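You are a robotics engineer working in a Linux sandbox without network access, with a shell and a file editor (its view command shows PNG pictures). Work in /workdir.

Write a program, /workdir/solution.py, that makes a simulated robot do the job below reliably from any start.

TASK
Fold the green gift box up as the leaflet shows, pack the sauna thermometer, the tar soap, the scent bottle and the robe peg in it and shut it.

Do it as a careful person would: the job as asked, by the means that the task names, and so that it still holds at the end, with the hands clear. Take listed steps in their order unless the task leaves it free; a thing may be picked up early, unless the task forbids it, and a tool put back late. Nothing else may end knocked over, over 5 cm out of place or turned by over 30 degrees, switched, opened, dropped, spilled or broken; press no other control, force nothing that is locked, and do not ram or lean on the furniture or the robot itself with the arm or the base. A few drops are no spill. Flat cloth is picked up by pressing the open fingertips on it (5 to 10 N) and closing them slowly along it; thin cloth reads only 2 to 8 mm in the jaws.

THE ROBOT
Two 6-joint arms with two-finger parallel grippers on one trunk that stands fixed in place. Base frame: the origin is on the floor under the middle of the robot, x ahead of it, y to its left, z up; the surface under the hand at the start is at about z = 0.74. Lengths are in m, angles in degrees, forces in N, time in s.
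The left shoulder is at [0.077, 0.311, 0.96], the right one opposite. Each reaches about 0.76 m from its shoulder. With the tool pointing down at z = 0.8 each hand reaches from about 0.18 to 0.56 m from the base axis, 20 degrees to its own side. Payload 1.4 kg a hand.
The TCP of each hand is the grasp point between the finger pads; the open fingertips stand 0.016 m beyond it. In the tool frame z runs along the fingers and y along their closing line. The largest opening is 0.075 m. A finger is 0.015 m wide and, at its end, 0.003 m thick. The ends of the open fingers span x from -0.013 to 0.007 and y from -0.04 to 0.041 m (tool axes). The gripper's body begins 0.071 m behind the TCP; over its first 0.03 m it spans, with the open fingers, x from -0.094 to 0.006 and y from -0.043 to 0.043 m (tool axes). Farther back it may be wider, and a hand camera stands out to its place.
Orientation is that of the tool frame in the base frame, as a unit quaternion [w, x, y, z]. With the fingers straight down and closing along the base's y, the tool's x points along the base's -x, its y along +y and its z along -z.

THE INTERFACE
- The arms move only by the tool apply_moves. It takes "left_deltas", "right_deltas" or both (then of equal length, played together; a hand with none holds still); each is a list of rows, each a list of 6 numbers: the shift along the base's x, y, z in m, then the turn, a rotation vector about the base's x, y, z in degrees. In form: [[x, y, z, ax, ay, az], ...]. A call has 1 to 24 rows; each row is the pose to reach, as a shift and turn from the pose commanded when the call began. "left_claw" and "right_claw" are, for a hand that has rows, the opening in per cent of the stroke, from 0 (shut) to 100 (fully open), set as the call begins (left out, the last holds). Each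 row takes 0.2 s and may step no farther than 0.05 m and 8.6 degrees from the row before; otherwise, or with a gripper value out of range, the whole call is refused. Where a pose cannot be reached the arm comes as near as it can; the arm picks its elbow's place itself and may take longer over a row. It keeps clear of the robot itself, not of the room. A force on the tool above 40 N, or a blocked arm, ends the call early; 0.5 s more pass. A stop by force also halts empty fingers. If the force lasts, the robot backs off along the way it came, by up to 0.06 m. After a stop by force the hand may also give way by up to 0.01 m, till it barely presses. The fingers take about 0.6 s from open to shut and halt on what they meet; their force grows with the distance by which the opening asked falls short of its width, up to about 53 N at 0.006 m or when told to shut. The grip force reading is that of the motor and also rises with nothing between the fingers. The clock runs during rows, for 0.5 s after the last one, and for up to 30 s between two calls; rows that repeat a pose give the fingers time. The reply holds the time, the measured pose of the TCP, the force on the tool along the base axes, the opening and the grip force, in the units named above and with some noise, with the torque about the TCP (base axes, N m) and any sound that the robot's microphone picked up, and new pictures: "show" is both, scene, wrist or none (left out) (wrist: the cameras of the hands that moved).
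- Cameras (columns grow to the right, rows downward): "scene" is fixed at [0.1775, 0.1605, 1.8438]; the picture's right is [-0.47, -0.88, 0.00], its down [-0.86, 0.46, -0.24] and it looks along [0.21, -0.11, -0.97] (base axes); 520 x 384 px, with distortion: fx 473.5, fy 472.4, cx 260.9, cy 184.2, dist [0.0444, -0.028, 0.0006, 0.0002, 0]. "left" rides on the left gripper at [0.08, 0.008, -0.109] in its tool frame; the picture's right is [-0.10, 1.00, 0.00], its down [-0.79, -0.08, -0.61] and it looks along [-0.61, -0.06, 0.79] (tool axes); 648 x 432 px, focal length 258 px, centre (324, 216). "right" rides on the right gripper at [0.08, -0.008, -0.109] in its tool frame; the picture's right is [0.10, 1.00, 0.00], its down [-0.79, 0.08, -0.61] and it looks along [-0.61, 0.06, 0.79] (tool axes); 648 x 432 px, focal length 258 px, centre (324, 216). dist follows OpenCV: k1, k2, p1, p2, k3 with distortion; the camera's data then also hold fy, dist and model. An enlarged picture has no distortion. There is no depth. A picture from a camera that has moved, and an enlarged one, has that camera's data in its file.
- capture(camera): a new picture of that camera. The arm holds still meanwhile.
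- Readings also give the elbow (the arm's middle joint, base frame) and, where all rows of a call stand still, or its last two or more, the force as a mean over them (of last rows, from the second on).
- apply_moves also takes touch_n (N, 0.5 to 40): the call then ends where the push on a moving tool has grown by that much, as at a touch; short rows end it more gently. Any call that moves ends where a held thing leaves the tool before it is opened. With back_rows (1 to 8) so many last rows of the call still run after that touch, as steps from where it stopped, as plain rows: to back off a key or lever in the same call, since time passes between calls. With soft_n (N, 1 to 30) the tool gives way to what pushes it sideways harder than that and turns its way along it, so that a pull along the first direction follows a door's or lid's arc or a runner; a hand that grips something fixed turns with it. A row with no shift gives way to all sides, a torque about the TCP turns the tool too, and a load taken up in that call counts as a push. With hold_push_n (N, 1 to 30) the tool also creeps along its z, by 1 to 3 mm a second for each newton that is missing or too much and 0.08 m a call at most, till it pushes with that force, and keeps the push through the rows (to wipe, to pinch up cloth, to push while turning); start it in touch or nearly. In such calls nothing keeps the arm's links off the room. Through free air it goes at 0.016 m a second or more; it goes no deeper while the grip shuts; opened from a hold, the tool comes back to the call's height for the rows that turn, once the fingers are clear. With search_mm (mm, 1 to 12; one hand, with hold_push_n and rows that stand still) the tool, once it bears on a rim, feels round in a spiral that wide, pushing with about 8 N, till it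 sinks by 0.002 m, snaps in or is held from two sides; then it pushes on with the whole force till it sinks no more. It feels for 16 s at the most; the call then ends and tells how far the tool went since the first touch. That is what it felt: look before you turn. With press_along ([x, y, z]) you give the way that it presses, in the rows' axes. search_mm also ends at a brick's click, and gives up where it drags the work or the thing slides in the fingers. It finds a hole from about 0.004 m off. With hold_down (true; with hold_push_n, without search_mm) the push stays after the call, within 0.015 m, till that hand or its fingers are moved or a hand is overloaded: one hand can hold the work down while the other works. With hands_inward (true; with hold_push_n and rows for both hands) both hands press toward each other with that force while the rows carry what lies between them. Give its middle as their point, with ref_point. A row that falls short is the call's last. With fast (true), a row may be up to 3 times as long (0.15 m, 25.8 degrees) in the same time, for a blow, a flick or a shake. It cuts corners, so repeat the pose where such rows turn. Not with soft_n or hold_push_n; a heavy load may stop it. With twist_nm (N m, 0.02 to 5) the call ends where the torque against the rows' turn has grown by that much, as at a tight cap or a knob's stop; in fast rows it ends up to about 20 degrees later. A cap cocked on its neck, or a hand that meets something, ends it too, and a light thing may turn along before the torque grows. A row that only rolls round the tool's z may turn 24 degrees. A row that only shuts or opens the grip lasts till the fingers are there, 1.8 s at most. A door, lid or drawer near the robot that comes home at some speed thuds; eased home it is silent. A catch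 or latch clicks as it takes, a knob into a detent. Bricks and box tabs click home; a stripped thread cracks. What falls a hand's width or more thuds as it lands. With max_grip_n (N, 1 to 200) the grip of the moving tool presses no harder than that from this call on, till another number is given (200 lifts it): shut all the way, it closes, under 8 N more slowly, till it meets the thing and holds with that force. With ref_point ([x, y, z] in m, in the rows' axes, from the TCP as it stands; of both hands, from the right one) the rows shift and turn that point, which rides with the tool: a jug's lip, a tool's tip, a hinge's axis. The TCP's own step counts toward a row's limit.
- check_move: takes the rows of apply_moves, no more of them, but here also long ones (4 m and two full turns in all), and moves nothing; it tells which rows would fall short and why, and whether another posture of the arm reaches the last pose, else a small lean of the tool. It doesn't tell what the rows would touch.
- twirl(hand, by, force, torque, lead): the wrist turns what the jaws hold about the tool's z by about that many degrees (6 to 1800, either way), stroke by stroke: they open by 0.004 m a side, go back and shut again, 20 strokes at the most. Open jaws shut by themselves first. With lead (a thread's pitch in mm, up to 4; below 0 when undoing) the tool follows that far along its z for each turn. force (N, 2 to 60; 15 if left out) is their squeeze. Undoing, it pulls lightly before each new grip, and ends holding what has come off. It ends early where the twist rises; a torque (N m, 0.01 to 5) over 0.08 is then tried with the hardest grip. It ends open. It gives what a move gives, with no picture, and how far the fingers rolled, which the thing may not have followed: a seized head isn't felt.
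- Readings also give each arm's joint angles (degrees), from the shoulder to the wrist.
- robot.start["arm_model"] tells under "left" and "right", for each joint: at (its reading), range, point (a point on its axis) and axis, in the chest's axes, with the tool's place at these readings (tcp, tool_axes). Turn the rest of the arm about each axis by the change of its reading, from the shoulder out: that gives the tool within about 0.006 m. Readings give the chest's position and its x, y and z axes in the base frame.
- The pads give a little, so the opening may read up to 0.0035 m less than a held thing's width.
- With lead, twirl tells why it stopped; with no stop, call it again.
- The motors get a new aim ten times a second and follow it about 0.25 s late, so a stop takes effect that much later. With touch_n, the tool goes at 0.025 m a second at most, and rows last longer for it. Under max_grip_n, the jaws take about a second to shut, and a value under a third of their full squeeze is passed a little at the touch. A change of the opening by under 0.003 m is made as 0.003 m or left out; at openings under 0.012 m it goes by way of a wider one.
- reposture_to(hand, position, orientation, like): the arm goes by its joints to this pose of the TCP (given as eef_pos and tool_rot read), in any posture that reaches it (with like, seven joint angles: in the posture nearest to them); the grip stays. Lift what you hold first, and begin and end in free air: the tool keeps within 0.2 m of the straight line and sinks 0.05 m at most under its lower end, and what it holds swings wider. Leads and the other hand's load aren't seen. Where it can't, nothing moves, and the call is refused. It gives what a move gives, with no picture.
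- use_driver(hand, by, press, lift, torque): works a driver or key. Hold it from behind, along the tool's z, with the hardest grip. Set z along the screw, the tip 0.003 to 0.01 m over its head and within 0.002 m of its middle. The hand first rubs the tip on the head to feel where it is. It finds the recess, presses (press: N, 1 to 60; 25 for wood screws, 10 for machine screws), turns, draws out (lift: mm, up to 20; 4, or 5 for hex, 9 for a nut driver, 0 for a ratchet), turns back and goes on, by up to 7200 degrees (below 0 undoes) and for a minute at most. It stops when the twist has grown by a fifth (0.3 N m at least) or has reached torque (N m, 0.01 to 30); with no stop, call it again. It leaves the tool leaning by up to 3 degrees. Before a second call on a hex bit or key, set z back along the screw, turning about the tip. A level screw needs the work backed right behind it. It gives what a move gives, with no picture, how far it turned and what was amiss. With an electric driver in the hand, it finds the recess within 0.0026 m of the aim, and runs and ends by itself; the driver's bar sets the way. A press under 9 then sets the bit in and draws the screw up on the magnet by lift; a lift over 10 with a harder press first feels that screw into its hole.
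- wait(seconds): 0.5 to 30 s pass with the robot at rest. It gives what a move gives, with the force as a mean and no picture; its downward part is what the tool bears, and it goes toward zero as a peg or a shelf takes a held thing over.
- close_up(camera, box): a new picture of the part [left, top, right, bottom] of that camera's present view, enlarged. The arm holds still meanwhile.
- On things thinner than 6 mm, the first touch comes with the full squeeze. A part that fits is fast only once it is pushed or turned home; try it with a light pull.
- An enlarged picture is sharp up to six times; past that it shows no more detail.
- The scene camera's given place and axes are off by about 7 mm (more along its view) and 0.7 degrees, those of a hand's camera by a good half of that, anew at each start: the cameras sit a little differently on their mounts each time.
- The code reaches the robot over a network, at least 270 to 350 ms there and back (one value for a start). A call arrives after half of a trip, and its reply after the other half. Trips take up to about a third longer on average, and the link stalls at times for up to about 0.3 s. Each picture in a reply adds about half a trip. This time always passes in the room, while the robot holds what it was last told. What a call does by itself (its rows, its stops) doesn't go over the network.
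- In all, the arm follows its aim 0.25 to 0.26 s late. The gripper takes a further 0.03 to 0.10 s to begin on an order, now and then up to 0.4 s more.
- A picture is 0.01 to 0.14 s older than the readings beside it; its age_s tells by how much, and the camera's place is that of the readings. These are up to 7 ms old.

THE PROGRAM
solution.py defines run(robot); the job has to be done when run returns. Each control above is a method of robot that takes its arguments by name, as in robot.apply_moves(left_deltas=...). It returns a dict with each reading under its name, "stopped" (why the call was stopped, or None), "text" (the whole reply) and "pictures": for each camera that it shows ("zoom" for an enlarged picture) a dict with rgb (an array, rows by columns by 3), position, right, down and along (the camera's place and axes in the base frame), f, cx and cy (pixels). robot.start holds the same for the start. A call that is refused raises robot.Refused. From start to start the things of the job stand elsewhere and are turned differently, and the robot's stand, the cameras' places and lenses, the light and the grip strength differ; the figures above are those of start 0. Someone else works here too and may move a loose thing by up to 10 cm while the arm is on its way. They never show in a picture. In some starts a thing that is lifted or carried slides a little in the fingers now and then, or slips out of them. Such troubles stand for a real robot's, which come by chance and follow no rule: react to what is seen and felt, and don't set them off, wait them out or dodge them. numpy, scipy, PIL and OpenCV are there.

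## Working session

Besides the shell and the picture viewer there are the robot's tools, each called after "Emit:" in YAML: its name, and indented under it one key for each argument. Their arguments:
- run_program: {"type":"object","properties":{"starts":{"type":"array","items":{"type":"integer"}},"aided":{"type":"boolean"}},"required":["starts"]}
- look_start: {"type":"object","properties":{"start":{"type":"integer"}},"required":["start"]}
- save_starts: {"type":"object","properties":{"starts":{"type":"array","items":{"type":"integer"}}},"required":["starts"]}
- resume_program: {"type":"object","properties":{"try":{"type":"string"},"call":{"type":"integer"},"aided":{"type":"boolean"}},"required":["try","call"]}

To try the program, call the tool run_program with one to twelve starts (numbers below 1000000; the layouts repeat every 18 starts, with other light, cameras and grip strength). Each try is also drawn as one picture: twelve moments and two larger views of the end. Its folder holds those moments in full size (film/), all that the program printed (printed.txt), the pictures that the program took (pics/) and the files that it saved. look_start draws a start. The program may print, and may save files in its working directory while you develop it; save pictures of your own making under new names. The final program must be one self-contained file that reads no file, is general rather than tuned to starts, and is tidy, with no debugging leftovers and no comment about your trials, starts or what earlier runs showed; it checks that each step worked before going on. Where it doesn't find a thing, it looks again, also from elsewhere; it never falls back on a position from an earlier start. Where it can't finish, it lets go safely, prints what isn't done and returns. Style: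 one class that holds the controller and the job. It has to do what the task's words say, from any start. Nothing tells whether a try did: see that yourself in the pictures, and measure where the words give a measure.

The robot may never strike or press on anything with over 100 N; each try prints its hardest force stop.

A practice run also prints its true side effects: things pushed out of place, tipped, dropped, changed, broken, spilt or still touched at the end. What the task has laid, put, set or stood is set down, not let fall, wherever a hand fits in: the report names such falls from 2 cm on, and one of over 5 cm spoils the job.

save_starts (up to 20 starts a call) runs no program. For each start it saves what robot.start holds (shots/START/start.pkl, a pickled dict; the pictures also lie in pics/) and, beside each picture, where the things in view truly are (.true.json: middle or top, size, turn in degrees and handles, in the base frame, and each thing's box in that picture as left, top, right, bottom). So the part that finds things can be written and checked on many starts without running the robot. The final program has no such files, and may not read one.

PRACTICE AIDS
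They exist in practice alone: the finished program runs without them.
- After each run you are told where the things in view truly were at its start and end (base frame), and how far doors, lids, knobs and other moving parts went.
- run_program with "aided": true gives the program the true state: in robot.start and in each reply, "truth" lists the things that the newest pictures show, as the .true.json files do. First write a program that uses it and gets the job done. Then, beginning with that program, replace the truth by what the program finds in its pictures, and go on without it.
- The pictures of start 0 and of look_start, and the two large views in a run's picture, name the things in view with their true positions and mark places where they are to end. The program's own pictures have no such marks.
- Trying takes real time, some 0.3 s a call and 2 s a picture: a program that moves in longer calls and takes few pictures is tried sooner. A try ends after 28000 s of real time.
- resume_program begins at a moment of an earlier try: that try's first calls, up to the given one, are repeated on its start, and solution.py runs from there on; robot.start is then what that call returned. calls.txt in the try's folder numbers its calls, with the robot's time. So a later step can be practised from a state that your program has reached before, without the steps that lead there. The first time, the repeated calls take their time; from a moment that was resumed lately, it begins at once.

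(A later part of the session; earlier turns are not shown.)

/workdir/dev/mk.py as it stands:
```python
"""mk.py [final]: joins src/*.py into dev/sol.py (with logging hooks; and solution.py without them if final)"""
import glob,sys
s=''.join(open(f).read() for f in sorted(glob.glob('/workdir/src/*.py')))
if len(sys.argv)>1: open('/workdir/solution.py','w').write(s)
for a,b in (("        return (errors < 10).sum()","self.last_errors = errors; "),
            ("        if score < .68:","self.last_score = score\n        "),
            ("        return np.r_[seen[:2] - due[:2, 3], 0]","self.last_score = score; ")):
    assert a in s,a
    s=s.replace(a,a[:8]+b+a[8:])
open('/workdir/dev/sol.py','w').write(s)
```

```bash
cd /workdir && cp bak/solution_run146.py solution.py; tools/sm 148 | sed 's/s[0-9]*@[0-9]* //g'; tools/st 148; python3 tools/endpics 148; python3 -c "
import cv2; a=cv2.imread('/tmp/m.png'); cv2.imwrite('/tmp/m2.png',cv2.resize(a,None,fx=.75,fy=.75,interpolation=cv2.INTER_AREA))"
```

```text
== 148_start403 end@554 
== 148_start405 end@584 
[86 228s] TROUBLE stopped in row 3 (right hand): the held thing left the tool | carry:1416>send:634
[184 459s] TROUBLE stopped in row 1 (right hand): the force on the tool passed its limit at 40 N (the readings are from after the stop) | fold:1646>nip:1563>send:634
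== 148_start406 end@546 
== 148_start407 end@552 
== 148_start408 end@535 
== 148_start409 end@573 
== 148_start410 end@564 
[72 193s] TROUBLE stopped in row 1 (left hand): the held thing left the tool | carry:1417>travel:684>send:634
[89 224s] TROUBLE stopped in row 1 (left hand): the held thing left the tool | carry:1417>travel:684>send:634
== 148_start411 end@589 
== 148_start412 end@550 
== 148_start415 end@587 
median       64   45    3   40   36   43   41   61   36   35   23   10   21   20   19   20   34    4    1
148_403     65   45    3   40   36   43   41   61   36   35   23   10   19   20   19   19   34    4    1 
148_405     64   61    3   41   51   43   41   61   36   35   23   10   19   19   19   19   34    4    1 
148_406     62   30    3   32   36   43   41   61   36   35   23   10   20   19   19   37   34    4    1 
148_407     62   45    4   40   36   43   41   61   36   35   23   10   19   20   19   19   34    4    1 
148_408     65   15    3   40   35   43   41   61   36   35   23   10   31   20   19   19   34    4    1 
148_409     69   45    4   32   36   43   41   61   36   35   23   10   19   20   23   37   34    4    1 
148_410     64   49    3   32   36   43   41   61   36   35   23   10   35   19   19   19   34    4    1 
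148_411     64   45    3   40   36   43   41   61   36   35   23   10   37   38   19   19   34    4    1 
148_412     62   45    3   40   35   43   41   61   36   35   23   10   19   20   19   19   34    4    1 
148_415     87   45    4   32   35   43   61   61   36   35   23   10   19   19   20   18   34    4    1 
```

```bash
cd /workdir && python3 dev/mk.py final && wc -l solution.py && python3 -m py_compile solution.py && diff <(cat bak/solution_run146.py) solution.py
```

```text
2042 solution.py
1309,1311c1309,1318
<         target = self.stations[station]
<         self.achieve(None, partial(self.shift_box, target),
<                      lambda: np.less(apart(self.box, target), (.006, 2.5)).all(), tries=12)
---
>         """Shifts the box to a station; where it keeps landing a little off, every other shift aims that far beyond."""
>         target, beyond = self.stations[station], cycle((False, True))
> 
>         def miss():
>             return np.divide(apart(self.box, target), (.006, 2.5)).max()
> 
>         def act():
>             self.shift_box(target @ inverse(self.box) @ target if miss() < 3 and next(beyond) else target)
> 
>         self.achieve(None, act, lambda: miss() < 1, tries=12)
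```

View /tmp/m2.png

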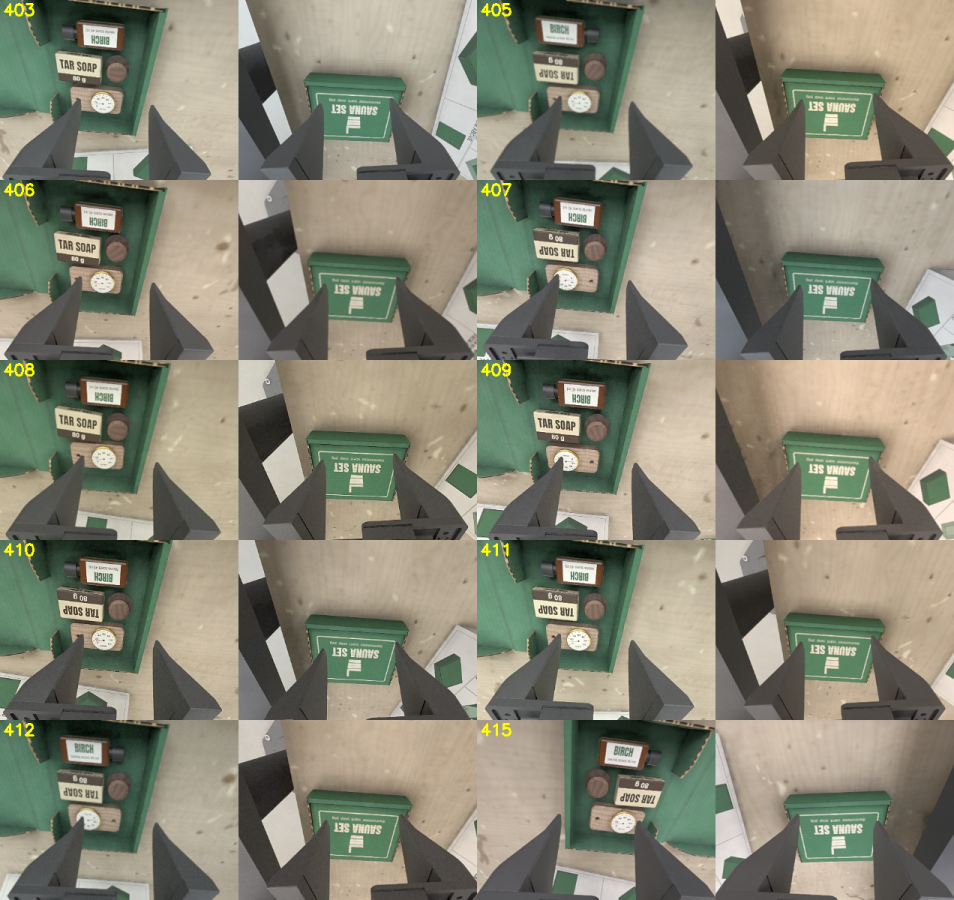

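```bash
cd /workdir && sed -n 1,40p solution.py; grep -n "cycle" solution.py; python3 -m pyflakes solution.py 2>&1 | head; grep -n "open(\|pickle\|truth\|imwrite\|np.save\|np.load" solution.py | head; cp solution.py bak/solution_run149.py
```

```text
"""Folds the green gift box as its leaflet shows, packs four things in it and shuts it.

Lengths are in m, angles in degrees, forces in N. The job is planned for a blank whose lid lies to the
robot's right; for one that lies the other way round, the robot's readings and moves are mirrored.
The box frame has its origin on the table under the middle of the floor, y toward the lid and x toward
the robot. A hand's pose is that of the point between its fingertips.
"""
from collections import namedtuple
from contextlib import suppress
from functools import cache, partial
from itertools import chain, cycle, product, repeat, starmap
from types import SimpleNamespace

import cv2
import numpy as np
from scipy import ndimage
from scipy.optimize import least_squares

X, Y, Z = np.eye(3)
L, R = 'left', 'right'


def unit(v):
    return np.asarray(v, float) / np.linalg.norm(v)


def sincos(angle):
    return np.sin(np.radians(angle)), np.cos(np.radians(angle))


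def rotation(rotvec):
    return cv2.Rodrigues(np.radians(np.asarray(rotvec, float)))[0]


def rotvec(matrix):
    return np.degrees(cv2.Rodrigues(np.ascontiguousarray(matrix[:3, :3]))[0].ravel())


def pose(turn=np.eye(3), place=(0, 0, 0)):
    frame = np.eye(4)
11:from itertools import chain, cycle, product, repeat, starmap
1310:        target, beyond = self.stations[station], cycle((False, True))
1638:        end, presses = np.interp(wish, *SPRING_BACK[::-1]), cycle(recipe.press + np.array([0, -2, 2]))
python3.13: No module named pyflakes
```

Emit:
run_program:
  starts: [416,417,418,419,420,421,422,423,424,425]
  aided: false

```text
start 416: the program ran to its end; ended at 1307 s after 553 calls; force stops 0; side effects: none; picture: runs/149_start416/film.png
truly, at the start (base frame, m): green gift box middle [0.35, 0.085, 0.741], turned 165.0 degrees; sauna thermometer middle [0.409, 0.457, 0.752], turned -136.0 degrees; green gift box inside top [0.349, 0.083, 0.743], turned 165.0 degrees; tar soap middle [0.53, 0.381, 0.752], turned 133.0 degrees; scent bottle middle [0.516, -0.092, 0.752], turned -89.0 degrees; robe peg middle [0.389, -0.323, 0.755], turned -73.0 degrees; green gift box lid middle [0.297, -0.115, 0.741], turned to 0.0 degrees (shut 90.0, open 0.0); green gift box back wall middle [0.323, -0.017, 0.741], turned to -0.0 degrees (shut 90.0, open 0.0); green gift box right lid wing middle [0.185, -0.088, 0.741], turned to 0.0 degrees (shut 90.0, open 0.0); green gift box right back ear middle [0.201, 0.015, 0.741], turned to 0.0 degrees (shut 90.0, open 0.0); green gift box lid flap middle [0.273, -0.207, 0.741], turned to 0.0 degrees (shut 90.0, open 0.0); green gift box left lid wing middle [0.408, -0.147, 0.741], turned to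 0.0 degrees (shut 90.0, open 0.0); green gift box right front ear middle [0.255, 0.221, 0.741], turned to -0.0 degrees (shut 90.0, open 0.0); green gift box left back ear middle [0.444, -0.049, 0.741], turned to 0.0 degrees (shut 90.0, open 0.0); green gift box wall top middle [0.383, 0.214, 0.741], turned to -0.0 degrees (shut 90.0, open 0.0); green gift box inner wall middle [0.39, 0.24, 0.741], turned to -0.0 degrees (shut 90.0, open 0.0)
truly, at the end (base frame, m): green gift box middle [0.358, 0.005, 0.741], turned -178.0 degrees; green gift box inside top [0.359, 0.004, 0.743], turned -178.0 degrees; green gift box wall top middle [0.356, 0.084, 0.79], turned to 89.2 degrees (shut 90.0, open 0.0); green gift box back wall middle [0.361, -0.077, 0.766], turned to 87.5 degrees (shut 90.0, open 0.0); green gift box front wall middle [0.356, 0.087, 0.766], turned to 89.5 degrees (shut 90.0, open 0.0); green gift box inner wall middle [0.356, 0.08, 0.766], turned to 91.3 degrees (shut 90.0, open 0.0); green gift box lid flap middle [0.356, 0.076, 0.764], turned to 83.4 degrees (shut 90.0, open 0.0); green gift box left back ear middle [0.436, -0.071, 0.765], turned to 89.4 degrees (shut 90.0, open 0.0); green gift box lid middle [0.359, -0.002, 0.786], turned to 94.7 degrees (shut 90.0, open 0.0); green gift box right lid wing middle [0.263, -0.003, 0.768], turned to 93.1 degrees (shut 90.0, open 0.0)
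truly, parts that move: green gift box lid turns from 90 (shut) to 0 (open) degrees: 0 at the start, -0.3 to 94.9 on the way, 94.7 at the end; green gift box back wall turns from 90 (shut) to 0 (open) degrees: -0 at the start, -1.5 to 90.5 on the way, 87.5 at the end; green gift box right lid wing turns from 90 (shut) to 0 (open) degrees: 0 at the start, 0 to 162.2 on the way, 93.1 at the end; green gift box right back ear turns from 90 (shut) to 0 (open) degrees: 0 at the start, -76.2 to 161.9 on the way, 89.5 at the end; green gift box lid flap turns from 90 (shut) to 0 (open) degrees: 0 at the start, 0 to 119.7 on the way, 83.4 at the end; green gift box left lid wing turns from 90 (shut) to 0 (open) degrees: 0 at the start, 0 to 166 on the way, 95.6 at the end; green gift box right front ear turns from 90 (shut) to 0 (open) degrees: -0 at the start, -76.3 to 162.9 on the way, 89.6 at the end; green gift box left back ear turns from 90 (shut) to 0 (open) degrees: 0 at the start, -74 to 158.1 on the way, 89.4 at the end

start 417: the program ran to its end; ended at 1555 s after 636 calls; force stops 0; side effects: none; picture: runs/149_start417/film.png
truly, at the start (base frame, m): green gift box middle [0.283, 0.064, 0.741], turned 171.0 degrees; sauna thermometer middle [0.444, 0.355, 0.752], turned -81.0 degrees; green gift box inside top [0.283, 0.063, 0.743], turned 171.0 degrees; tar soap middle [0.264, 0.345, 0.752], turned 167.0 degrees; scent bottle middle [0.508, -0.36, 0.752], turned 28.0 degrees; robe peg middle [0.347, -0.393, 0.755], turned -178.0 degrees; green gift box wall top middle [0.303, 0.196, 0.741], turned to -0.0 degrees (shut 90.0, open 0.0); green gift box inner wall middle [0.307, 0.223, 0.741], turned to -0.0 degrees (shut 90.0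, open 0.0); green gift box front wall middle [0.299, 0.169, 0.741], turned to -0.0 degrees (shut 90.0, open 0.0); green gift box left front ear middle [0.423, 0.152, 0.741], turned to -0.0 degrees (shut 90.0, open 0.0); green gift box left side middle [0.407, 0.046, 0.741], turned to 0.0 degrees (shut 90.0, open 0.0); green gift box back wall middle [0.267, -0.04, 0.741], turned to -0.0 degrees (shut 90.0, open 0.0); green gift box left back ear middle [0.391, -0.058, 0.741], turned to 0.0 degrees (shut 90.0, open 0.0); green gift box lid flap middle [0.238, -0.234, 0.741], turned to 0.0 degrees (shut 90.0, open 0.0); leaflet middle [0.604, -0.034, 0.873], turned -82.0 degrees; green gift box left lid wing middle [0.366, -0.16, 0.741], turned to 0.0 degrees (shut 90.0, open 0.0)
truly, at the end (base frame, m): green gift box middle [0.356, -0.005, 0.741], turned 180.0 degrees; green gift box inside top [0.356, -0.007, 0.743], turned 180.0 degrees; green gift box wall top middle [0.356, 0.074, 0.789], turned to 94.8 degrees (shut 90.0, open 0.0); green gift box back wall middle [0.355, -0.088, 0.766], turned to 87.5 degrees (shut 90.0, open 0.0); green gift box front wall middle [0.356, 0.077, 0.766], turned to 89.4 degrees (shut 90.0, open 0.0); green gift box inner wall middle [0.356, 0.07, 0.765], turned to 84.3 degrees (shut 90.0, open 0.0); green gift box lid flap middle [0.356, 0.065, 0.764], turned to 85.0 degrees (shut 90.0, open 0.0); green gift box left back ear middle [0.429, -0.083, 0.765], turned to 89.5 degrees (shut 90.0, open 0.0); green gift box lid middle [0.356, -0.012, 0.787], turned to 94.6 degrees (shut 90.0, open 0.0)
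truly, parts that move: green gift box wall top turns from 90 (shut) to 0 (open) degrees: -0 at the start, -0.3 to 97.5 on the way, 94.8 at the end; green gift box inner wall turns from 90 (shut) to 0 (open) degrees: -0 at the start, -0 to 110.7 on the way, 84.3 at the end; green gift box front wall turns from 90 (shut) to 0 (open) degrees: -0 at the start, -0.8 to 90.6 on the way, 89.4 at the end; green gift box left front ear turns from 90 (shut) to 0 (open) degrees: -0 at the start, -75.8 to 162.6 on the way, 89.6 at the end; green gift box left side turns from 90 (shut) to 0 (open) degrees: 0 at the start, 0 to 160.1 on the way, 91.4 at the end; green gift box back wall turns from 90 (shut) to 0 (open) degrees: -0 at the start, -1.5 to 90.6 on the way, 87.5 at the end; green gift box left back ear turns from 90 (shut) to 0 (open) degrees: 0 at the start, -75.7 to 157.8 on the way, 89.5 at the end; green gift box lid flap turns from 90 (shut) to 0 (open) degrees: 0 at the start, 0 to 121.8 on the way, 85 at the end

start 418: the program ran to its end; ended at 1387 s after 593 calls; force stops 0; side effects: none; picture: runs/149_start418/film.png
truly, at the start (base frame, m): green gift box middle [0.392, -0.123, 0.741], turned 171.0 degrees; sauna thermometer middle [0.467, 0.199, 0.752], turned -40.0 degrees; green gift box inside top [0.392, -0.125, 0.743], turned 171.0 degrees; tar soap middle [0.35, 0.219, 0.752], turned 15.0 degrees; scent bottle middle [0.566, -0.317, 0.752], turned 102.0 degrees; robe peg middle [0.469, -0.534, 0.755], turned 0.0 degrees; green gift box right front ear middle [0.284, 0.002, 0.741], turned to -0.0 degrees (shut 90.0, open 0.0); green gift box right side middle [0.268, -0.104, 0.741], turned to 0.0 degrees (shut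 90.0, open 0.0); green gift box wall top middle [0.412, 0.008, 0.741], turned to -0.0 degrees (shut 90.0, open 0.0); green gift box front wall middle [0.408, -0.019, 0.741], turned to -0.0 degrees (shut 90.0, open 0.0); green gift box inner wall middle [0.416, 0.035, 0.741], turned to -0.0 degrees (shut 90.0, open 0.0); green gift box right lid wing middle [0.246, -0.313, 0.741], turned to 0.0 degrees (shut 90.0, open 0.0); green gift box lid middle [0.361, -0.327, 0.741], turned to 0.0 degrees (shut 90.0, open 0.0); green gift box right back ear middle [0.252, -0.208, 0.741], turned to 0.0 degrees (shut 90.0, open 0.0); green gift box back wall middle [0.376, -0.228, 0.741], turned to -0.0 degrees (shut 90.0, open 0.0); green gift box lid flap middle [0.347, -0.422, 0.741], turned to 0.0 degrees (shut 90.0, open 0.0)
truly, at the end (base frame, m): green gift box middle [0.354, 0.021, 0.741], turned -176.0 degrees; green gift box wall top middle [0.349, 0.1, 0.79], turned to 88.2 degrees (shut 90.0, open 0.0); green gift box front wall middle [0.349, 0.103, 0.766], turned to 89.5 degrees (shut 90.0, open 0.0); green gift box inner wall middle [0.349, 0.097, 0.766], turned to 92.4 degrees (shut 90.0, open 0.0); green gift box back wall middle [0.36, -0.061, 0.766], turned to 87.5 degrees (shut 90.0, open 0.0); green gift box lid flap middle [0.35, 0.092, 0.764], turned to 83.5 degrees (shut 90.0, open 0.0); green gift box left back ear middle [0.433, -0.052, 0.765], turned to 89.5 degrees (shut 90.0, open 0.0)
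truly, parts that move: green gift box right front ear turns from 90 (shut) to 0 (open) degrees: -0 at the start, -76.6 to 162 on the way, 89.6 at the end; green gift box right side turns from 90 (shut) to 0 (open) degrees: 0 at the start, 0 to 160.3 on the way, 91.3 at the end; green gift box wall top turns from 90 (shut) to 0 (open) degrees: -0 at the start, -0.3 to 97.7 on the way, 88.2 at the end; green gift box front wall turns from 90 (shut) to 0 (open) degrees: -0 at the start, -1.4 to 90.6 on the way, 89.5 at the end; green gift box inner wall turns from 90 (shut) to 0 (open) degrees: -0 at the start, -0.1 to 110.8 on the way, 92.4 at the end; green gift box right lid wing turns from 90 (shut) to 0 (open) degrees: 0 at the start, 0 to 164 on the way, 94.2 at the end; green gift box lid turns from 90 (shut) to 0 (open) degrees: 0 at the start, -0.5 to 94.9 on the way, 94.6 at the end; green gift box right back ear turns from 90 (shut) to 0 (open) degrees: 0 at the start, -76.6 to 163.8 on the way, 89.5 at the end
Trying again: stopped in row 14 (right hand): the held thing left the tool; the commanded pose is now the measured one

start 419: the program ran to its end; ended at 1284 s after 539 calls; force stops 0; side effects: none; picture: runs/149_start419/film.png
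truly, at the start (base frame, m): green gift box middle [0.439, 0.141, 0.741], turned 165.0 degrees; sauna thermometer middle [0.452, 0.487, 0.752], turned 131.0 degrees; green gift box inside top [0.438, 0.139, 0.743], turned 165.0 degrees; tar soap middle [0.349, 0.497, 0.752], turned -70.0 degrees; scent bottle middle [0.321, -0.305, 0.752], turned -9.0 degrees; robe peg middle [0.513, -0.332, 0.755], turned -39.0 degrees; green gift box right front ear middle [0.346, 0.278, 0.741], turned to -0.0 degrees (shut 90.0, open 0.0); green gift box right side middle [0.318, 0.174, 0.741], turned to 0.0 degrees (shut 90.0, open 0.0); green gift box front wall middle [0.467, 0.243, 0.741], turned to -0.0 degrees (shut 90.0, open 0.0); green gift box wall top middle [0.474, 0.269, 0.741], turned to -0.0 degrees (shut 90.0, open 0.0); green gift box inner wall middle [0.481, 0.295, 0.741], turned to -0.0 degrees (shut 90.0, open 0.0); green gift box right back ear middle [0.29, 0.073, 0.741], turned to 0.0 degrees (shut 90.0, open 0.0); green gift box back wall middle [0.411, 0.039, 0.741], turned to -0.0 degrees (shut 90.0, open 0.0); green gift box left front ear middle [0.588, 0.211, 0.741], turned to -0.0 degrees (shut 90.0, open 0.0); green gift box lid flap middle [0.358, -0.151, 0.741], turned to 0.0 degrees (shut 90.0, open 0.0); green gift box left side middle [0.56, 0.107, 0.741], turned to 0.0 degrees (shut 90.0, open 0.0)
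truly, at the end (base frame, m): green gift box middle [0.36, 0.003, 0.741], turned -180.0 degrees; green gift box inside top [0.36, 0.001, 0.743], turned -180.0 degrees; green gift box wall top middle [0.359, 0.081, 0.79], turned to 88.9 degrees (shut 90.0, open 0.0); green gift box front wall middle [0.359, 0.085, 0.766], turned to 89.5 degrees (shut 90.0, open 0.0); green gift box back wall middle [0.36, -0.08, 0.766], turned to 87.5 degrees (shut 90.0, open 0.0); green gift box inner wall middle [0.359, 0.078, 0.766], turned to 91.6 degrees (shut 90.0, open 0.0); green gift box lid flap middle [0.359, 0.074, 0.764], turned to 83.7 degrees (shut 90.0, open 0.0); green gift box left back ear middle [0.434, -0.075, 0.765], turned to 89.4 degrees (shut 90.0, open 0.0); green gift box lid middle [0.36, -0.004, 0.787], turned to 94.5 degrees (shut 90.0, open 0.0)
truly, parts that move: green gift box right front ear turns from 90 (shut) to 0 (open) degrees: -0 at the start, -76.4 to 161.6 on the way, 89.6 at the end; green gift box right side turns from 90 (shut) to 0 (open) degrees: 0 at the start, 0 to 160.2 on the way, 91.3 at the end; green gift box front wall turns from 90 (shut) to 0 (open) degrees: -0 at the start, -1.3 to 90.6 on the way, 89.5 at the end; green gift box wall top turns from 90 (shut) to 0 (open) degrees: -0 at the start, -0.2 to 97.9 on the way, 88.9 at the end; green gift box inner wall turns from 90 (shut) to 0 (open) degrees: -0 at the start, -0.4 to 110.2 on the way, 91.6 at the end; green gift box right back ear turns from 90 (shut) to 0 (open) degrees: 0 at the start, -76.3 to 161.3 on the way, 89.5 at the end; green gift box back wall turns from 90 (shut) to 0 (open) degrees: -0 at the start, -1.5 to 90.5 on the way, 87.5 at the end; green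 gift box left front ear turns from 90 (shut) to 0 (open) degrees: -0 at the start, -73.5 to 162.2 on the way, 89.6 at the end

start 420: the program ran to its end; ended at 1501 s after 628 calls; force stops 0; side effects: none; picture: runs/149_start420/film.png
truly, at the start (base frame, m): green gift box middle [0.339, 0.028, 0.741], turned -161.0 degrees; sauna thermometer middle [0.472, 0.338, 0.752], turned 115.0 degrees; green gift box inside top [0.339, 0.026, 0.743], turned -161.0 degrees; tar soap middle [0.53, 0.205, 0.752], turned -64.0 degrees; scent bottle middle [0.543, -0.381, 0.752], turned 51.0 degrees; robe peg middle [0.35, -0.356, 0.755], turned -102.0 degrees; green gift box wall top middle [0.295, 0.154, 0.741], turned to -0.0 degrees (shut 90.0, open 0.0); green gift box inner wall middle [0.286, 0.179, 0.741], turned to -0.0 degrees (shut 90.0, open 0.0); green gift box front wall middle [0.304, 0.128, 0.741], turned to -0.0 degrees (shut 90.0, open 0.0); green gift box left front ear middle [0.422, 0.17, 0.741], turned to -0.0 degrees (shut 90.0, open 0.0); green gift box right back ear middle [0.255, -0.113, 0.741], turned to 0.0 degrees (shut 90.0, open 0.0); green gift box back wall middle [0.373, -0.072, 0.741], turned to -0.0 degrees (shut 90.0, open 0.0); green gift box right lid wing middle [0.298, -0.208, 0.741], turned to 0.0 degrees (shut 90.0, open 0.0); green gift box lid middle [0.406, -0.167, 0.741], turned to 0.0 degrees (shut 90.0, open 0.0); green gift box left side middle [0.457, 0.069, 0.741], turned to 0.0 degrees (shut 90.0, open 0.0); green gift box right side middle [0.22, -0.013, 0.741], turned to 0.0 degrees (shut 90.0, open 0.0)
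truly, at the end (base frame, m): green gift box middle [0.35, 0.007, 0.741], turned -180.0 degrees; green gift box inside top [0.35, 0.005, 0.743], turned -180.0 degrees; green gift box wall top middle [0.35, 0.085, 0.79], turned to 88.8 degrees (shut 90.0, open 0.0); green gift box front wall middle [0.35, 0.089, 0.766], turned to 89.4 degrees (shut 90.0, open 0.0); green gift box inner wall middle [0.35, 0.082, 0.766], turned to 90.6 degrees (shut 90.0, open 0.0); green gift box back wall middle [0.351, -0.076, 0.766], turned to 87.5 degrees (shut 90.0, open 0.0); green gift box lid flap middle [0.35, 0.077, 0.765], turned to 85.1 degrees (shut 90.0, open 0.0); green gift box left back ear middle [0.425, -0.071, 0.765], turned to 89.5 degrees (shut 90.0, open 0.0)
truly, parts that move: green gift box wall top turns from 90 (shut) to 0 (open) degrees: -0 at the start, -0.3 to 97.2 on the way, 88.8 at the end; green gift box inner wall turns from 90 (shut) to 0 (open) degrees: -0 at the start, -0.5 to 109.4 on the way, 90.6 at the end; green gift box front wall turns from 90 (shut) to 0 (open) degrees: -0 at the start, -1.4 to 90.6 on the way, 89.4 at the end; green gift box left front ear turns from 90 (shut) to 0 (open) degrees: -0 at the start, -74.9 to 165.9 on the way, 89.6 at the end; green gift box right back ear turns from 90 (shut) to 0 (open) degrees: 0 at the start, -77.6 to 163.6 on the way, 89.5 at the end; green gift box back wall turns from 90 (shut) to 0 (open) degrees: -0 at the start, -1.3 to 90.6 on the way, 87.5 at the end; green gift box right lid wing turns from 90 (shut) to 0 (open) degrees: 0 at the start, 0 to 168.4 on the way, 96.4 at the end; green gift box lid turns from 90 (shut) to 0 (open) degrees: 0 at the start, -0.4 to 94.9 on the way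, 94.4 at the end
Trying again: the inner wall is caught

start 421: the program ran to its end; ended at 444 s after 176 calls; force stops 0; side effects: none; picture: runs/149_start421/film.png
truly, at the start (base frame, m): green gift box middle [0.347, 0.041, 0.741], turned -173.0 degrees; sauna thermometer middle [0.426, 0.404, 0.752], turned -173.0 degrees; green gift box inside top [0.347, 0.04, 0.743], turned -173.0 degrees; tar soap middle [0.325, 0.31, 0.752], turned -125.0 degrees; scent bottle middle [0.332, -0.353, 0.752], turned 179.0 degrees; robe peg middle [0.576, -0.272, 0.755], turned 136.0 degrees; green gift box inner wall middle [0.328, 0.2, 0.741], turned to -0.0 degrees (shut 90.0, open 0.0); green gift box wall top middle [0.331, 0.174, 0.741], turned to -0.0 degrees (shut 90.0, open 0.0); green gift box front wall middle [0.334, 0.146, 0.741], turned to -0.0 degrees (shut 90.0, open 0.0); green gift box left front ear middle [0.459, 0.162, 0.741], turned to -0.0 degrees (shut 90.0, open 0.0); green gift box right front ear middle [0.21, 0.134, 0.741], turned to -0.0 degrees (shut 90.0, open 0.0); green gift box left side middle [0.471, 0.056, 0.741], turned to 0.0 degrees (shut 90.0, open 0.0); green gift box lid flap middle [0.381, -0.259, 0.741], turned to 0.0 degrees (shut 90.0, open 0.0); green gift box right side middle [0.222, 0.027, 0.741], turned to 0.0 degrees (shut 90.0, open 0.0); leaflet middle [0.672, 0.061, 0.873], turned -79.0 degrees; green gift box back wall middle [0.359, -0.064, 0.741], turned to -0.0 degrees (shut 90.0, open 0.0)
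truly, at the end (base frame, m): green gift box middle [0.347, 0.041, 0.741], turned -173.0 degrees; sauna thermometer middle [0.413, 0.433, 0.752], turned -158.0 degrees; green gift box inside top [0.347, 0.04, 0.743], turned -173.0 degrees; tar soap middle [0.325, 0.31, 0.752], turned -125.0 degrees; scent bottle middle [0.332, -0.353, 0.752], turned 179.0 degrees; robe peg middle [0.576, -0.272, 0.755], turned 138.0 degrees; green gift box lid flap middle [0.381, -0.259, 0.741], turned to 0.0 degrees (shut 90.0, open 0.0); green gift box inner wall middle [0.328, 0.2, 0.741], turned to -0.0 degrees (shut 90.0, open 0.0); green gift box right lid wing middle [0.256, -0.18, 0.741], turned to 0.0 degrees (shut 90.0, open 0.0); green gift box wall top middle [0.331, 0.174, 0.741], turned to -0.0 degrees (shut 90.0, open 0.0); green gift box lid middle [0.37, -0.164, 0.741], turned to 0.0 degrees (shut 90.0, open 0.0); green gift box front wall middle [0.334, 0.146, 0.741], turned to -0.0 degrees (shut 90.0, open 0.0); green gift box left front ear middle [0.459, 0.162, 0.741], turned to -0.0 degrees (shut 90.0, open 0.0); green gift box right front ear middle [0.21, 0.134, 0.741], turned to -0.0 degrees (shut 90.0, open 0.0); green gift box left lid wing middle [0.485, -0.153, 0.741], turned to 0.0 degrees (shut 90.0, open 0.0); green gift box right back ear middle [0.234, -0.078, 0.741], turned to 0.0 degrees (shut 90.0, open 0.0)
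truly, parts that move: green gift box inner wall turns from 90 (shut) to 0 (open) degrees: -0 at the start, -0 to -0 on the way, -0 at the end; green gift box wall top turns from 90 (shut) to 0 (open) degrees: -0 at the start, -0 to -0 on the way, -0 at the end; green gift box front wall turns from 90 (shut) to 0 (open) degrees: -0 at the start, -0 to -0 on the way, -0 at the end; green gift box left front ear turns from 90 (shut) to 0 (open) degrees: -0 at the start, -0 to -0 on the way, -0 at the end; green gift box right front ear turns from 90 (shut) to 0 (open) degrees: -0 at the start, -0 to -0 on the way, -0 at the end; green gift box left side turns from 90 (shut) to 0 (open) degrees: 0 at the start, 0 to 0 on the way, 0 at the end; green gift box lid flap turns from 90 (shut) to 0 (open) degrees: 0 at the start, 0 to 0 on the way, 0 at the end; green gift box right side turns from 90 (shut) to 0 (open) degrees: 0 at the start, 0 to 0 on the way, 0 at the end
Trying again: the robe peg is not in the fingers
Trying again: the robe peg is seen in another place each time
Trying again: the robe peg is seen in another place each time
Trying again: the robe peg is seen in another place each time
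Trying again: the robe peg is seen in another place each time
Trying again: the robe peg is seen in another place each time
The job is not finished: the robe peg is in the way. Still to do: make room on the table; look at the blank again; fold up the far side; fold up the near side; fold in the far ears; fold in the near ears; roll and lock the front wall; fold up the far wing; fold up the near wing; fold up the flap; bring the box into reach of both hands; pack the sauna thermometer; pack the tar soap; pack the scent bottle; pack the robe peg; shut the lid; press the front wall level; take the hands away.

start 422: the program ran to its end; ended at 1370 s after 608 calls; force stops 2, the hardest at 40 N; side effects: none; picture: runs/149_start422/film.png
truly, at the start (base frame, m): green gift box middle [0.41, 0.033, 0.741], turned -175.0 degrees; sauna thermometer middle [0.527, 0.305, 0.752], turned -162.0 degrees; green gift box inside top [0.41, 0.031, 0.743], turned -175.0 degrees; tar soap middle [0.351, 0.326, 0.752], turned 142.0 degrees; scent bottle middle [0.442, -0.377, 0.752], turned 161.0 degrees; robe peg middle [0.246, -0.259, 0.755], turned -102.0 degrees; green gift box right front ear middle [0.275, 0.129, 0.741], turned to -0.0 degrees (shut 90.0, open 0.0); green gift box front wall middle [0.4, 0.139, 0.741], turned to -0.0 degrees (shut 90.0, open 0.0); green gift box right side middle [0.285, 0.022, 0.741], turned to 0.0 degrees (shut 90.0, open 0.0); green gift box wall top middle [0.398, 0.166, 0.741], turned to -0.0 degrees (shut 90.0, open 0.0); green gift box inner wall middle [0.395, 0.193, 0.741], turned to -0.0 degrees (shut 90.0, open 0.0); green gift box right lid wing middle [0.314, -0.186, 0.741], turned to 0.0 degrees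 (shut 90.0, open 0.0); green gift box right back ear middle [0.294, -0.083, 0.741], turned to 0.0 degrees (shut 90.0, open 0.0); green gift box lid middle [0.428, -0.172, 0.741], turned to 0.0 degrees (shut 90.0, open 0.0); green gift box back wall middle [0.419, -0.072, 0.741], turned to -0.0 degrees (shut 90.0, open 0.0); green gift box lid flap middle [0.437, -0.268, 0.741], turned to 0.0 degrees (shut 90.0, open 0.0)
truly, at the end (base frame, m): green gift box middle [0.34, 0.008, 0.741], turned -179.0 degrees; green gift box inside top [0.34, 0.006, 0.743], turned -179.0 degrees; green gift box wall top middle [0.339, 0.086, 0.789], turned to 93.5 degrees (shut 90.0, open 0.0); green gift box front wall middle [0.339, 0.09, 0.766], turned to 89.4 degrees (shut 90.0, open 0.0); green gift box inner wall middle [0.339, 0.083, 0.766], turned to 85.7 degrees (shut 90.0, open 0.0); green gift box back wall middle [0.341, -0.075, 0.766], turned to 87.5 degrees (shut 90.0, open 0.0); green gift box lid flap middle [0.339, 0.078, 0.764], turned to 85.0 degrees (shut 90.0, open 0.0)
truly, parts that move: green gift box right front ear turns from 90 (shut) to 0 (open) degrees: -0 at the start, -75.5 to 162.5 on the way, 89.6 at the end; green gift box front wall turns from 90 (shut) to 0 (open) degrees: -0 at the start, -0.7 to 90.6 on the way, 89.4 at the end; green gift box right side turns from 90 (shut) to 0 (open) degrees: 0 at the start, 0 to 160 on the way, 91.4 at the end; green gift box wall top turns from 90 (shut) to 0 (open) degrees: -0 at the start, -0.3 to 97.7 on the way, 93.5 at the end; green gift box inner wall turns from 90 (shut) to 0 (open) degrees: -0 at the start, -0.4 to 110.4 on the way, 85.7 at the end; green gift box right lid wing turns from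 90 (shut) to 0 (open) degrees: 0 at the start, 0 to 164.4 on the way, 94 at the end; green gift box right back ear turns from 90 (shut) to 0 (open) degrees: 0 at the start, -75.4 to 161.7 on the way, 89.5 at the end; green gift box lid turns from 90 (shut) to 0 (open) degrees: 0 at the start, -3.6 to 94.9 on the way, 94.7 at the end
Trying again: stopped in row 1 (right hand): the force on the tool passed its limit at 40 N (the readings are from after the stop); the commanded pose is now the measured one
Trying again: stopped in row 1 (right hand): the force on the tool passed its limit at 40 N (the readings are from after the stop); the commanded pose is now the measured one

start 423: the program ran to its end; ended at 1282 s after 553 calls; force stops 0; side effects: none; picture: runs/149_start423/film.png
truly, at the start (base frame, m): green gift box middle [0.319, -0.081, 0.741], turned -179.0 degrees; sauna thermometer middle [0.419, 0.393, 0.752], turned -154.0 degrees; green gift box inside top [0.319, -0.083, 0.743], turned -179.0 degrees; tar soap middle [0.307, 0.306, 0.752], turned -5.0 degrees; scent bottle middle [0.532, -0.308, 0.752], turned -69.0 degrees; robe peg middle [0.352, -0.49, 0.755], turned -126.0 degrees; green gift box inner wall middle [0.315, 0.079, 0.741], turned to 0.0 degrees (shut 90.0, open 0.0); green gift box wall top middle [0.316, 0.052, 0.741], turned to -0.0 degrees (shut 90.0, open 0.0); green gift box front wall middle [0.317, 0.025, 0.741], turned to -0.0 degrees (shut 90.0, open 0.0); green gift box right front ear middle [0.191, 0.023, 0.741], turned to -0.0 degrees (shut 90.0, open 0.0); green gift box back wall middle [0.322, -0.187, 0.741], turned to -0.0 degrees (shut 90.0, open 0.0); green gift box right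 back ear middle [0.197, -0.19, 0.741], turned to 0.0 degrees (shut 90.0, open 0.0); green gift box lid middle [0.325, -0.287, 0.741], turned to 0.0 degrees (shut 90.0, open 0.0); green gift box right side middle [0.194, -0.084, 0.741], turned to 0.0 degrees (shut 90.0, open 0.0); green gift box right lid wing middle [0.209, -0.293, 0.741], turned to 0.0 degrees (shut 90.0, open 0.0); green gift box left front ear middle [0.442, 0.029, 0.741], turned to -0.0 degrees (shut 90.0, open 0.0)
truly, at the end (base frame, m): green gift box middle [0.34, 0.002, 0.741], turned -180.0 degrees; green gift box inside top [0.34, 0.0, 0.743], turned -180.0 degrees; green gift box wall top middle [0.339, 0.081, 0.79], turned to 88.2 degrees (shut 90.0, open 0.0); green gift box front wall middle [0.339, 0.084, 0.766], turned to 89.5 degrees (shut 90.0, open 0.0); green gift box back wall middle [0.34, -0.081, 0.766], turned to 87.5 degrees (shut 90.0, open 0.0); green gift box inner wall middle [0.339, 0.077, 0.766], turned to 92.3 degrees (shut 90.0, open 0.0); green gift box lid flap middle [0.339, 0.073, 0.765], turned to 84.1 degrees (shut 90.0, open 0.0); green gift box lid middle [0.34, -0.005, 0.787], turned to 94.1 degrees (shut 90.0, open 0.0)
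truly, parts that move: green gift box inner wall turns from 90 (shut) to 0 (open) degrees: 0 at the start, -0.2 to 112.1 on the way, 92.3 at the end; green gift box wall top turns from 90 (shut) to 0 (open) degrees: -0 at the start, -0.3 to 97.8 on the way, 88.2 at the end; green gift box front wall turns from 90 (shut) to 0 (open) degrees: -0 at the start, -1 to 90.6 on the way, 89.5 at the end; green gift box right front ear turns from 90 (shut) to 0 (open) degrees: -0 at the start, -77.8 to 161.7 on the way, 89.6 at the end; green gift box back wall turns from 90 (shut) to 0 (open) degrees: -0 at the start, -1.5 to 90.6 on the way, 87.5 at the end; green gift box right back ear turns from 90 (shut) to 0 (open) degrees: 0 at the start, -77.7 to 162.9 on the way, 89.5 at the end; green gift box lid turns from 90 (shut) to 0 (open) degrees: 0 at the start, -0.3 to 94.8 on the way, 94.1 at the end; green gift box right side turns from 90 (shut) to 0 (open) degrees: 0 at the start, 0 to 160.6 on the way, 91.5 at the end

start 424: the program ran to its end; ended at 1323 s after 566 calls; force stops 1, the hardest at 40 N; side effects: none; picture: runs/149_start424/film.png
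truly, at the start (base frame, m): green gift box middle [0.371, -0.048, 0.741], turned -178.0 degrees; sauna thermometer middle [0.454, 0.31, 0.752], turned 174.0 degrees; green gift box inside top [0.371, -0.05, 0.743], turned -178.0 degrees; tar soap middle [0.556, 0.216, 0.752], turned -146.0 degrees; scent bottle middle [0.398, -0.431, 0.752], turned -150.0 degrees; robe peg middle [0.629, -0.374, 0.755], turned -124.0 degrees; green gift box wall top middle [0.366, 0.085, 0.741], turned to -0.0 degrees (shut 90.0, open 0.0); green gift box front wall middle [0.367, 0.058, 0.741], turned to -0.0 degrees (shut 90.0, open 0.0); green gift box inner wall middle [0.365, 0.112, 0.741], turned to -0.0 degrees (shut 90.0, open 0.0); green gift box right front ear middle [0.241, 0.055, 0.741], turned to -0.0 degrees (shut 90.0, open 0.0); green gift box lid middle [0.378, -0.254, 0.741], turned to 0.0 degrees (shut 90.0, open 0.0); green gift box right lid wing middle [0.263, -0.262, 0.741], turned to 0.0 degrees (shut 90.0, open 0.0); green gift box back wall middle [0.375, -0.154, 0.741], turned to -0.0 degrees (shut 90.0, open 0.0); green gift box right back ear middle [0.249, -0.158, 0.741], turned to 0.0 degrees (shut 90.0, open 0.0); green gift box right side middle [0.245, -0.053, 0.741], turned to 0.0 degrees (shut 90.0, open 0.0); green gift box left front ear middle [0.492, 0.064, 0.741], turned to -0.0 degrees (shut 90.0, open 0.0)
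truly, at the end (base frame, m): green gift box middle [0.355, 0.006, 0.741], turned -180.0 degrees; green gift box inside top [0.355, 0.005, 0.743], turned -180.0 degrees; green gift box wall top middle [0.355, 0.085, 0.79], turned to 88.9 degrees (shut 90.0, open 0.0); green gift box front wall middle [0.355, 0.088, 0.766], turned to 89.5 degrees (shut 90.0, open 0.0); green gift box back wall middle [0.356, -0.076, 0.766], turned to 87.5 degrees (shut 90.0, open 0.0); green gift box inner wall middle [0.355, 0.082, 0.766], turned to 91.6 degrees (shut 90.0, open 0.0); green gift box lid flap middle [0.355, 0.077, 0.764], turned to 83.5 degrees (shut 90.0, open 0.0); green gift box left back ear middle [0.43, -0.072, 0.765], turned to 89.4 degrees (shut 90.0, open 0.0); green gift box lid middle [0.355, -0.001, 0.787], turned to 94.6 degrees (shut 90.0, open 0.0)
truly, parts that move: green gift box wall top turns from 90 (shut) to 0 (open) degrees: -0 at the start, -0.3 to 98.1 on the way, 88.9 at the end; green gift box front wall turns from 90 (shut) to 0 (open) degrees: -0 at the start, -1.1 to 90.6 on the way, 89.5 at the end; green gift box inner wall turns from 90 (shut) to 0 (open) degrees: -0 at the start, -0 to 105.8 on the way, 91.6 at the end; green gift box right front ear turns from 90 (shut) to 0 (open) degrees: -0 at the start, -77.4 to 162.1 on the way, 89.6 at the end; green gift box lid turns from 90 (shut) to 0 (open) degrees: 0 at the start, -0.5 to 94.9 on the way, 94.6 at the end; green gift box right lid wing turns from 90 (shut) to 0 (open) degrees: 0 at the start, 0 to 168.1 on the way, 96.2 at the end; green gift box back wall turns from 90 (shut) to 0 (open) degrees: -0 at the start, -1.5 to 90.5 on the way, 87.5 at the end; green gift box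 right back ear turns from 90 (shut) to 0 (open) degrees: 0 at the start, -77.4 to 162.5 on the way, 89.5 at the end
Trying again: stopped in row 2 (right hand): the force on the tool passed its limit at 40 N (the readings are from after the stop); the commanded pose is now the measured one

start 425: the program ran to its end; ended at 1312 s after 560 calls; force stops 0; side effects: none; picture: runs/149_start425/film.png
truly, at the start (base frame, m): green gift box middle [0.365, -0.073, 0.741], turned 163.0 degrees; sauna thermometer middle [0.505, 0.329, 0.752], turned 37.0 degrees; green gift box inside top [0.364, -0.075, 0.743], turned 163.0 degrees; tar soap middle [0.295, 0.256, 0.752], turned -58.0 degrees; scent bottle middle [0.448, -0.431, 0.752], turned -119.0 degrees; robe peg middle [0.493, -0.339, 0.755], turned 128.0 degrees; green gift box right front ear middle [0.275, 0.066, 0.741], turned to -0.0 degrees (shut 90.0, open 0.0); green gift box back wall middle [0.334, -0.174, 0.741], turned to -0.0 degrees (shut 90.0, open 0.0); green gift box right side middle [0.244, -0.037, 0.741], turned to 0.0 degrees (shut 90.0, open 0.0); green gift box left back ear middle [0.455, -0.209, 0.741], turned to 0.0 degrees (shut 90.0, open 0.0); green gift box lid middle [0.306, -0.271, 0.741], turned to 0.0 degrees (shut 90.0, open 0.0); green gift box front wall middle [0.395, 0.029, 0.741], turned to -0.0 degrees (shut 90.0, open 0.0); green gift box wall top middle [0.403, 0.055, 0.741], turned to -0.0 degrees (shut 90.0, open 0.0); green gift box left side middle [0.485, -0.109, 0.741], turned to 0.0 degrees (shut 90.0, open 0.0); green gift box right back ear middle [0.214, -0.138, 0.741], turned to 0.0 degrees (shut 90.0, open 0.0); green gift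 box inner wall middle [0.41, 0.081, 0.741], turned to -0.0 degrees (shut 90.0, open 0.0)
truly, at the end (base frame, m): green gift box middle [0.342, 0.005, 0.741], turned -179.0 degrees; green gift box inside top [0.342, 0.003, 0.743], turned -179.0 degrees; green gift box wall top middle [0.34, 0.083, 0.79], turned to 90.0 degrees (shut 90.0, open 0.0); green gift box back wall middle [0.343, -0.078, 0.766], turned to 87.5 degrees (shut 90.0, open 0.0); green gift box front wall middle [0.34, 0.086, 0.766], turned to 89.5 degrees (shut 90.0, open 0.0); green gift box inner wall middle [0.34, 0.08, 0.766], turned to 90.5 degrees (shut 90.0, open 0.0); green gift box lid flap middle [0.34, 0.075, 0.764], turned to 83.5 degrees (shut 90.0, open 0.0); green gift box lid middle [0.342, -0.002, 0.787], turned to 94.6 degrees (shut 90.0, open 0.0)
truly, parts that move: green gift box right front ear turns from 90 (shut) to 0 (open) degrees: -0 at the start, -76.9 to 161.3 on the way, 89.6 at the end; green gift box back wall turns from 90 (shut) to 0 (open) degrees: -0 at the start, -1.5 to 90.5 on the way, 87.5 at the end; green gift box right side turns from 90 (shut) to 0 (open) degrees: 0 at the start, 0 to 160.4 on the way, 91.5 at the end; green gift box left back ear turns from 90 (shut) to 0 (open) degrees: 0 at the start, -74.6 to 155.1 on the way, 89.5 at the end; green gift box lid turns from 90 (shut) to 0 (open) degrees: 0 at the start, -0.4 to 94.9 on the way, 94.6 at the end; green gift box front wall turns from 90 (shut) to 0 (open) degrees: -0 at the start, -1 to 90.6 on the way, 89.5 at the end; green gift box wall top turns from 90 (shut) to 0 (open) degrees: -0 at the start, -0.3 to 97.8 on the way, 90 at the end; green gift box left side turns from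 90 (shut) to 0 (open) degrees: 0 at the start, 0 to 159.8 on the way, 90.6 at the end
```

```bash
cd /workdir; ls runs/149_start421 runs/149_start421/pics | head -120; cat runs/149_start421/calls.txt | cut -c1-170 | tail -130 | head -80
```

```text
runs/149_start421:
calls.txt
film
film.png
pics
printed.txt
solution.py

runs/149_start421/pics:
000_left.json
000_left.png
000_right.json
000_right.png
000_scene.json
000_scene.png
002_left.json
002_left.png
003_right.json
003_right.png
006_left.json
006_left.png
007_right.json
007_right.png
009_left.json
009_left.png
011_right.json
011_right.png
013_left.json
013_left.png
014_right.json
014_right.png
017_left.json
017_left.png
018_right.json
018_right.png
023_zoom.json
023_zoom.png
026_left.json
026_left.png
030_left.json
030_left.png
034_left.json
034_left.png
036_left.json
036_left.png
039_left.json
039_left.png
041_left.json
041_left.png
044_left.json
044_left.png
047_left.json
047_left.png
049_left.json
049_left.png
052_left.json
052_left.png
056_zoom.json
056_zoom.png
058_right.json
058_right.png
061_right.json
061_right.png
063_right.json
063_right.png
066_right.json
066_right.png
068_right.json
068_right.png
071_right.json
071_right.png
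073_right.json
073_right.png
076_right.json
076_right.png
078_right.json
078_right.png
081_right.json
081_right.png
085_left.json
085_left.png
087_left.json
087_left.png
093_left.json
093_left.png
100_left.json
100_left.png
102_right.json
102_right.png
105_right.json
105_right.png
117_right.json
117_right.png
120_right.json
120_right.png
122_right.json
122_right.png
125_right.json
125_right.png
127_right.json
127_right.png
137_right.json
137_right.png
140_right.json
140_right.png
142_right.json
142_right.png
144_right.json
144_right.png
154_right.json
154_right.png
157_right.json
157_right.png
159_right.json
159_right.png
161_right.json
161_right.png
171_right.json
171_right.png
174_right.json
47 106.6 s capture
48 110.3 s apply_moves
49 110.6 s capture
50 114.5 s apply_moves
51 114.9 s capture
52 117.8 s apply_moves
53 118.1 s capture
54 122.0 s apply_moves
55 122.3 s capture
56 125.2 s apply_moves
57 125.6 s capture
58 129.5 s apply_moves
59 129.9 s capture
60 133.8 s apply_moves
61 134.2 s capture
62 138.0 s apply_moves
63 138.4 s capture
64 141.8 s apply_moves
65 174.6 s apply_moves
66 174.9 s capture
67 179.5 s apply_moves
68 179.9 s capture
69 183.7 s apply_moves
70 186.6 s apply_moves
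71 188.1 s apply_moves
72 190.8 s apply_moves
73 191.2 s capture
74 193.3 s apply_moves
75 194.8 s apply_moves
76 196.3 s apply_moves
77 198.8 s apply_moves
78 201.6 s apply_moves
79 201.9 s capture
80 208.4 s apply_moves
81 208.8 s capture
82 212.3 s apply_moves
83 212.7 s capture
84 215.3 s apply_moves
85 217.7 s apply_moves
86 219.0 s apply_moves
87 220.5 s apply_moves
88 221.9 s apply_moves
89 224.0 s apply_moves
90 225.1 s reposture_to
91 226.2 s reposture_to
92 230.5 s apply_moves
93 235.2 s apply_moves
94 235.5 s capture
95 242.5 s apply_moves
96 242.8 s capture
97 249.2 s apply_moves
98 249.6 s capture
99 256.6 s apply_moves
100 256.9 s capture
101 263.4 s apply_moves
102 263.7 s capture
103 266.6 s apply_moves
104 268.1 s apply_moves
105 269.3 s apply_moves
106 270.8 s apply_moves
107 271.9 s reposture_to
108 273.0 s reposture_to
109 277.6 s apply_moves
110 282.0 s apply_moves
111 282.4 s capture
112 288.8 s apply_moves
113 289.1 s capture
114 296.0 s apply_moves
115 296.3 s capture
116 302.8 s apply_moves
117 303.1 s capture
118 305.9 s apply_moves
119 307.4 s apply_moves
120 308.7 s apply_moves
121 310.1 s apply_moves
122 311.2 s reposture_to
123 312.3 s reposture_to
124 316.6 s apply_moves
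125 321.0 s apply_moves
126 321.5 s capture
```

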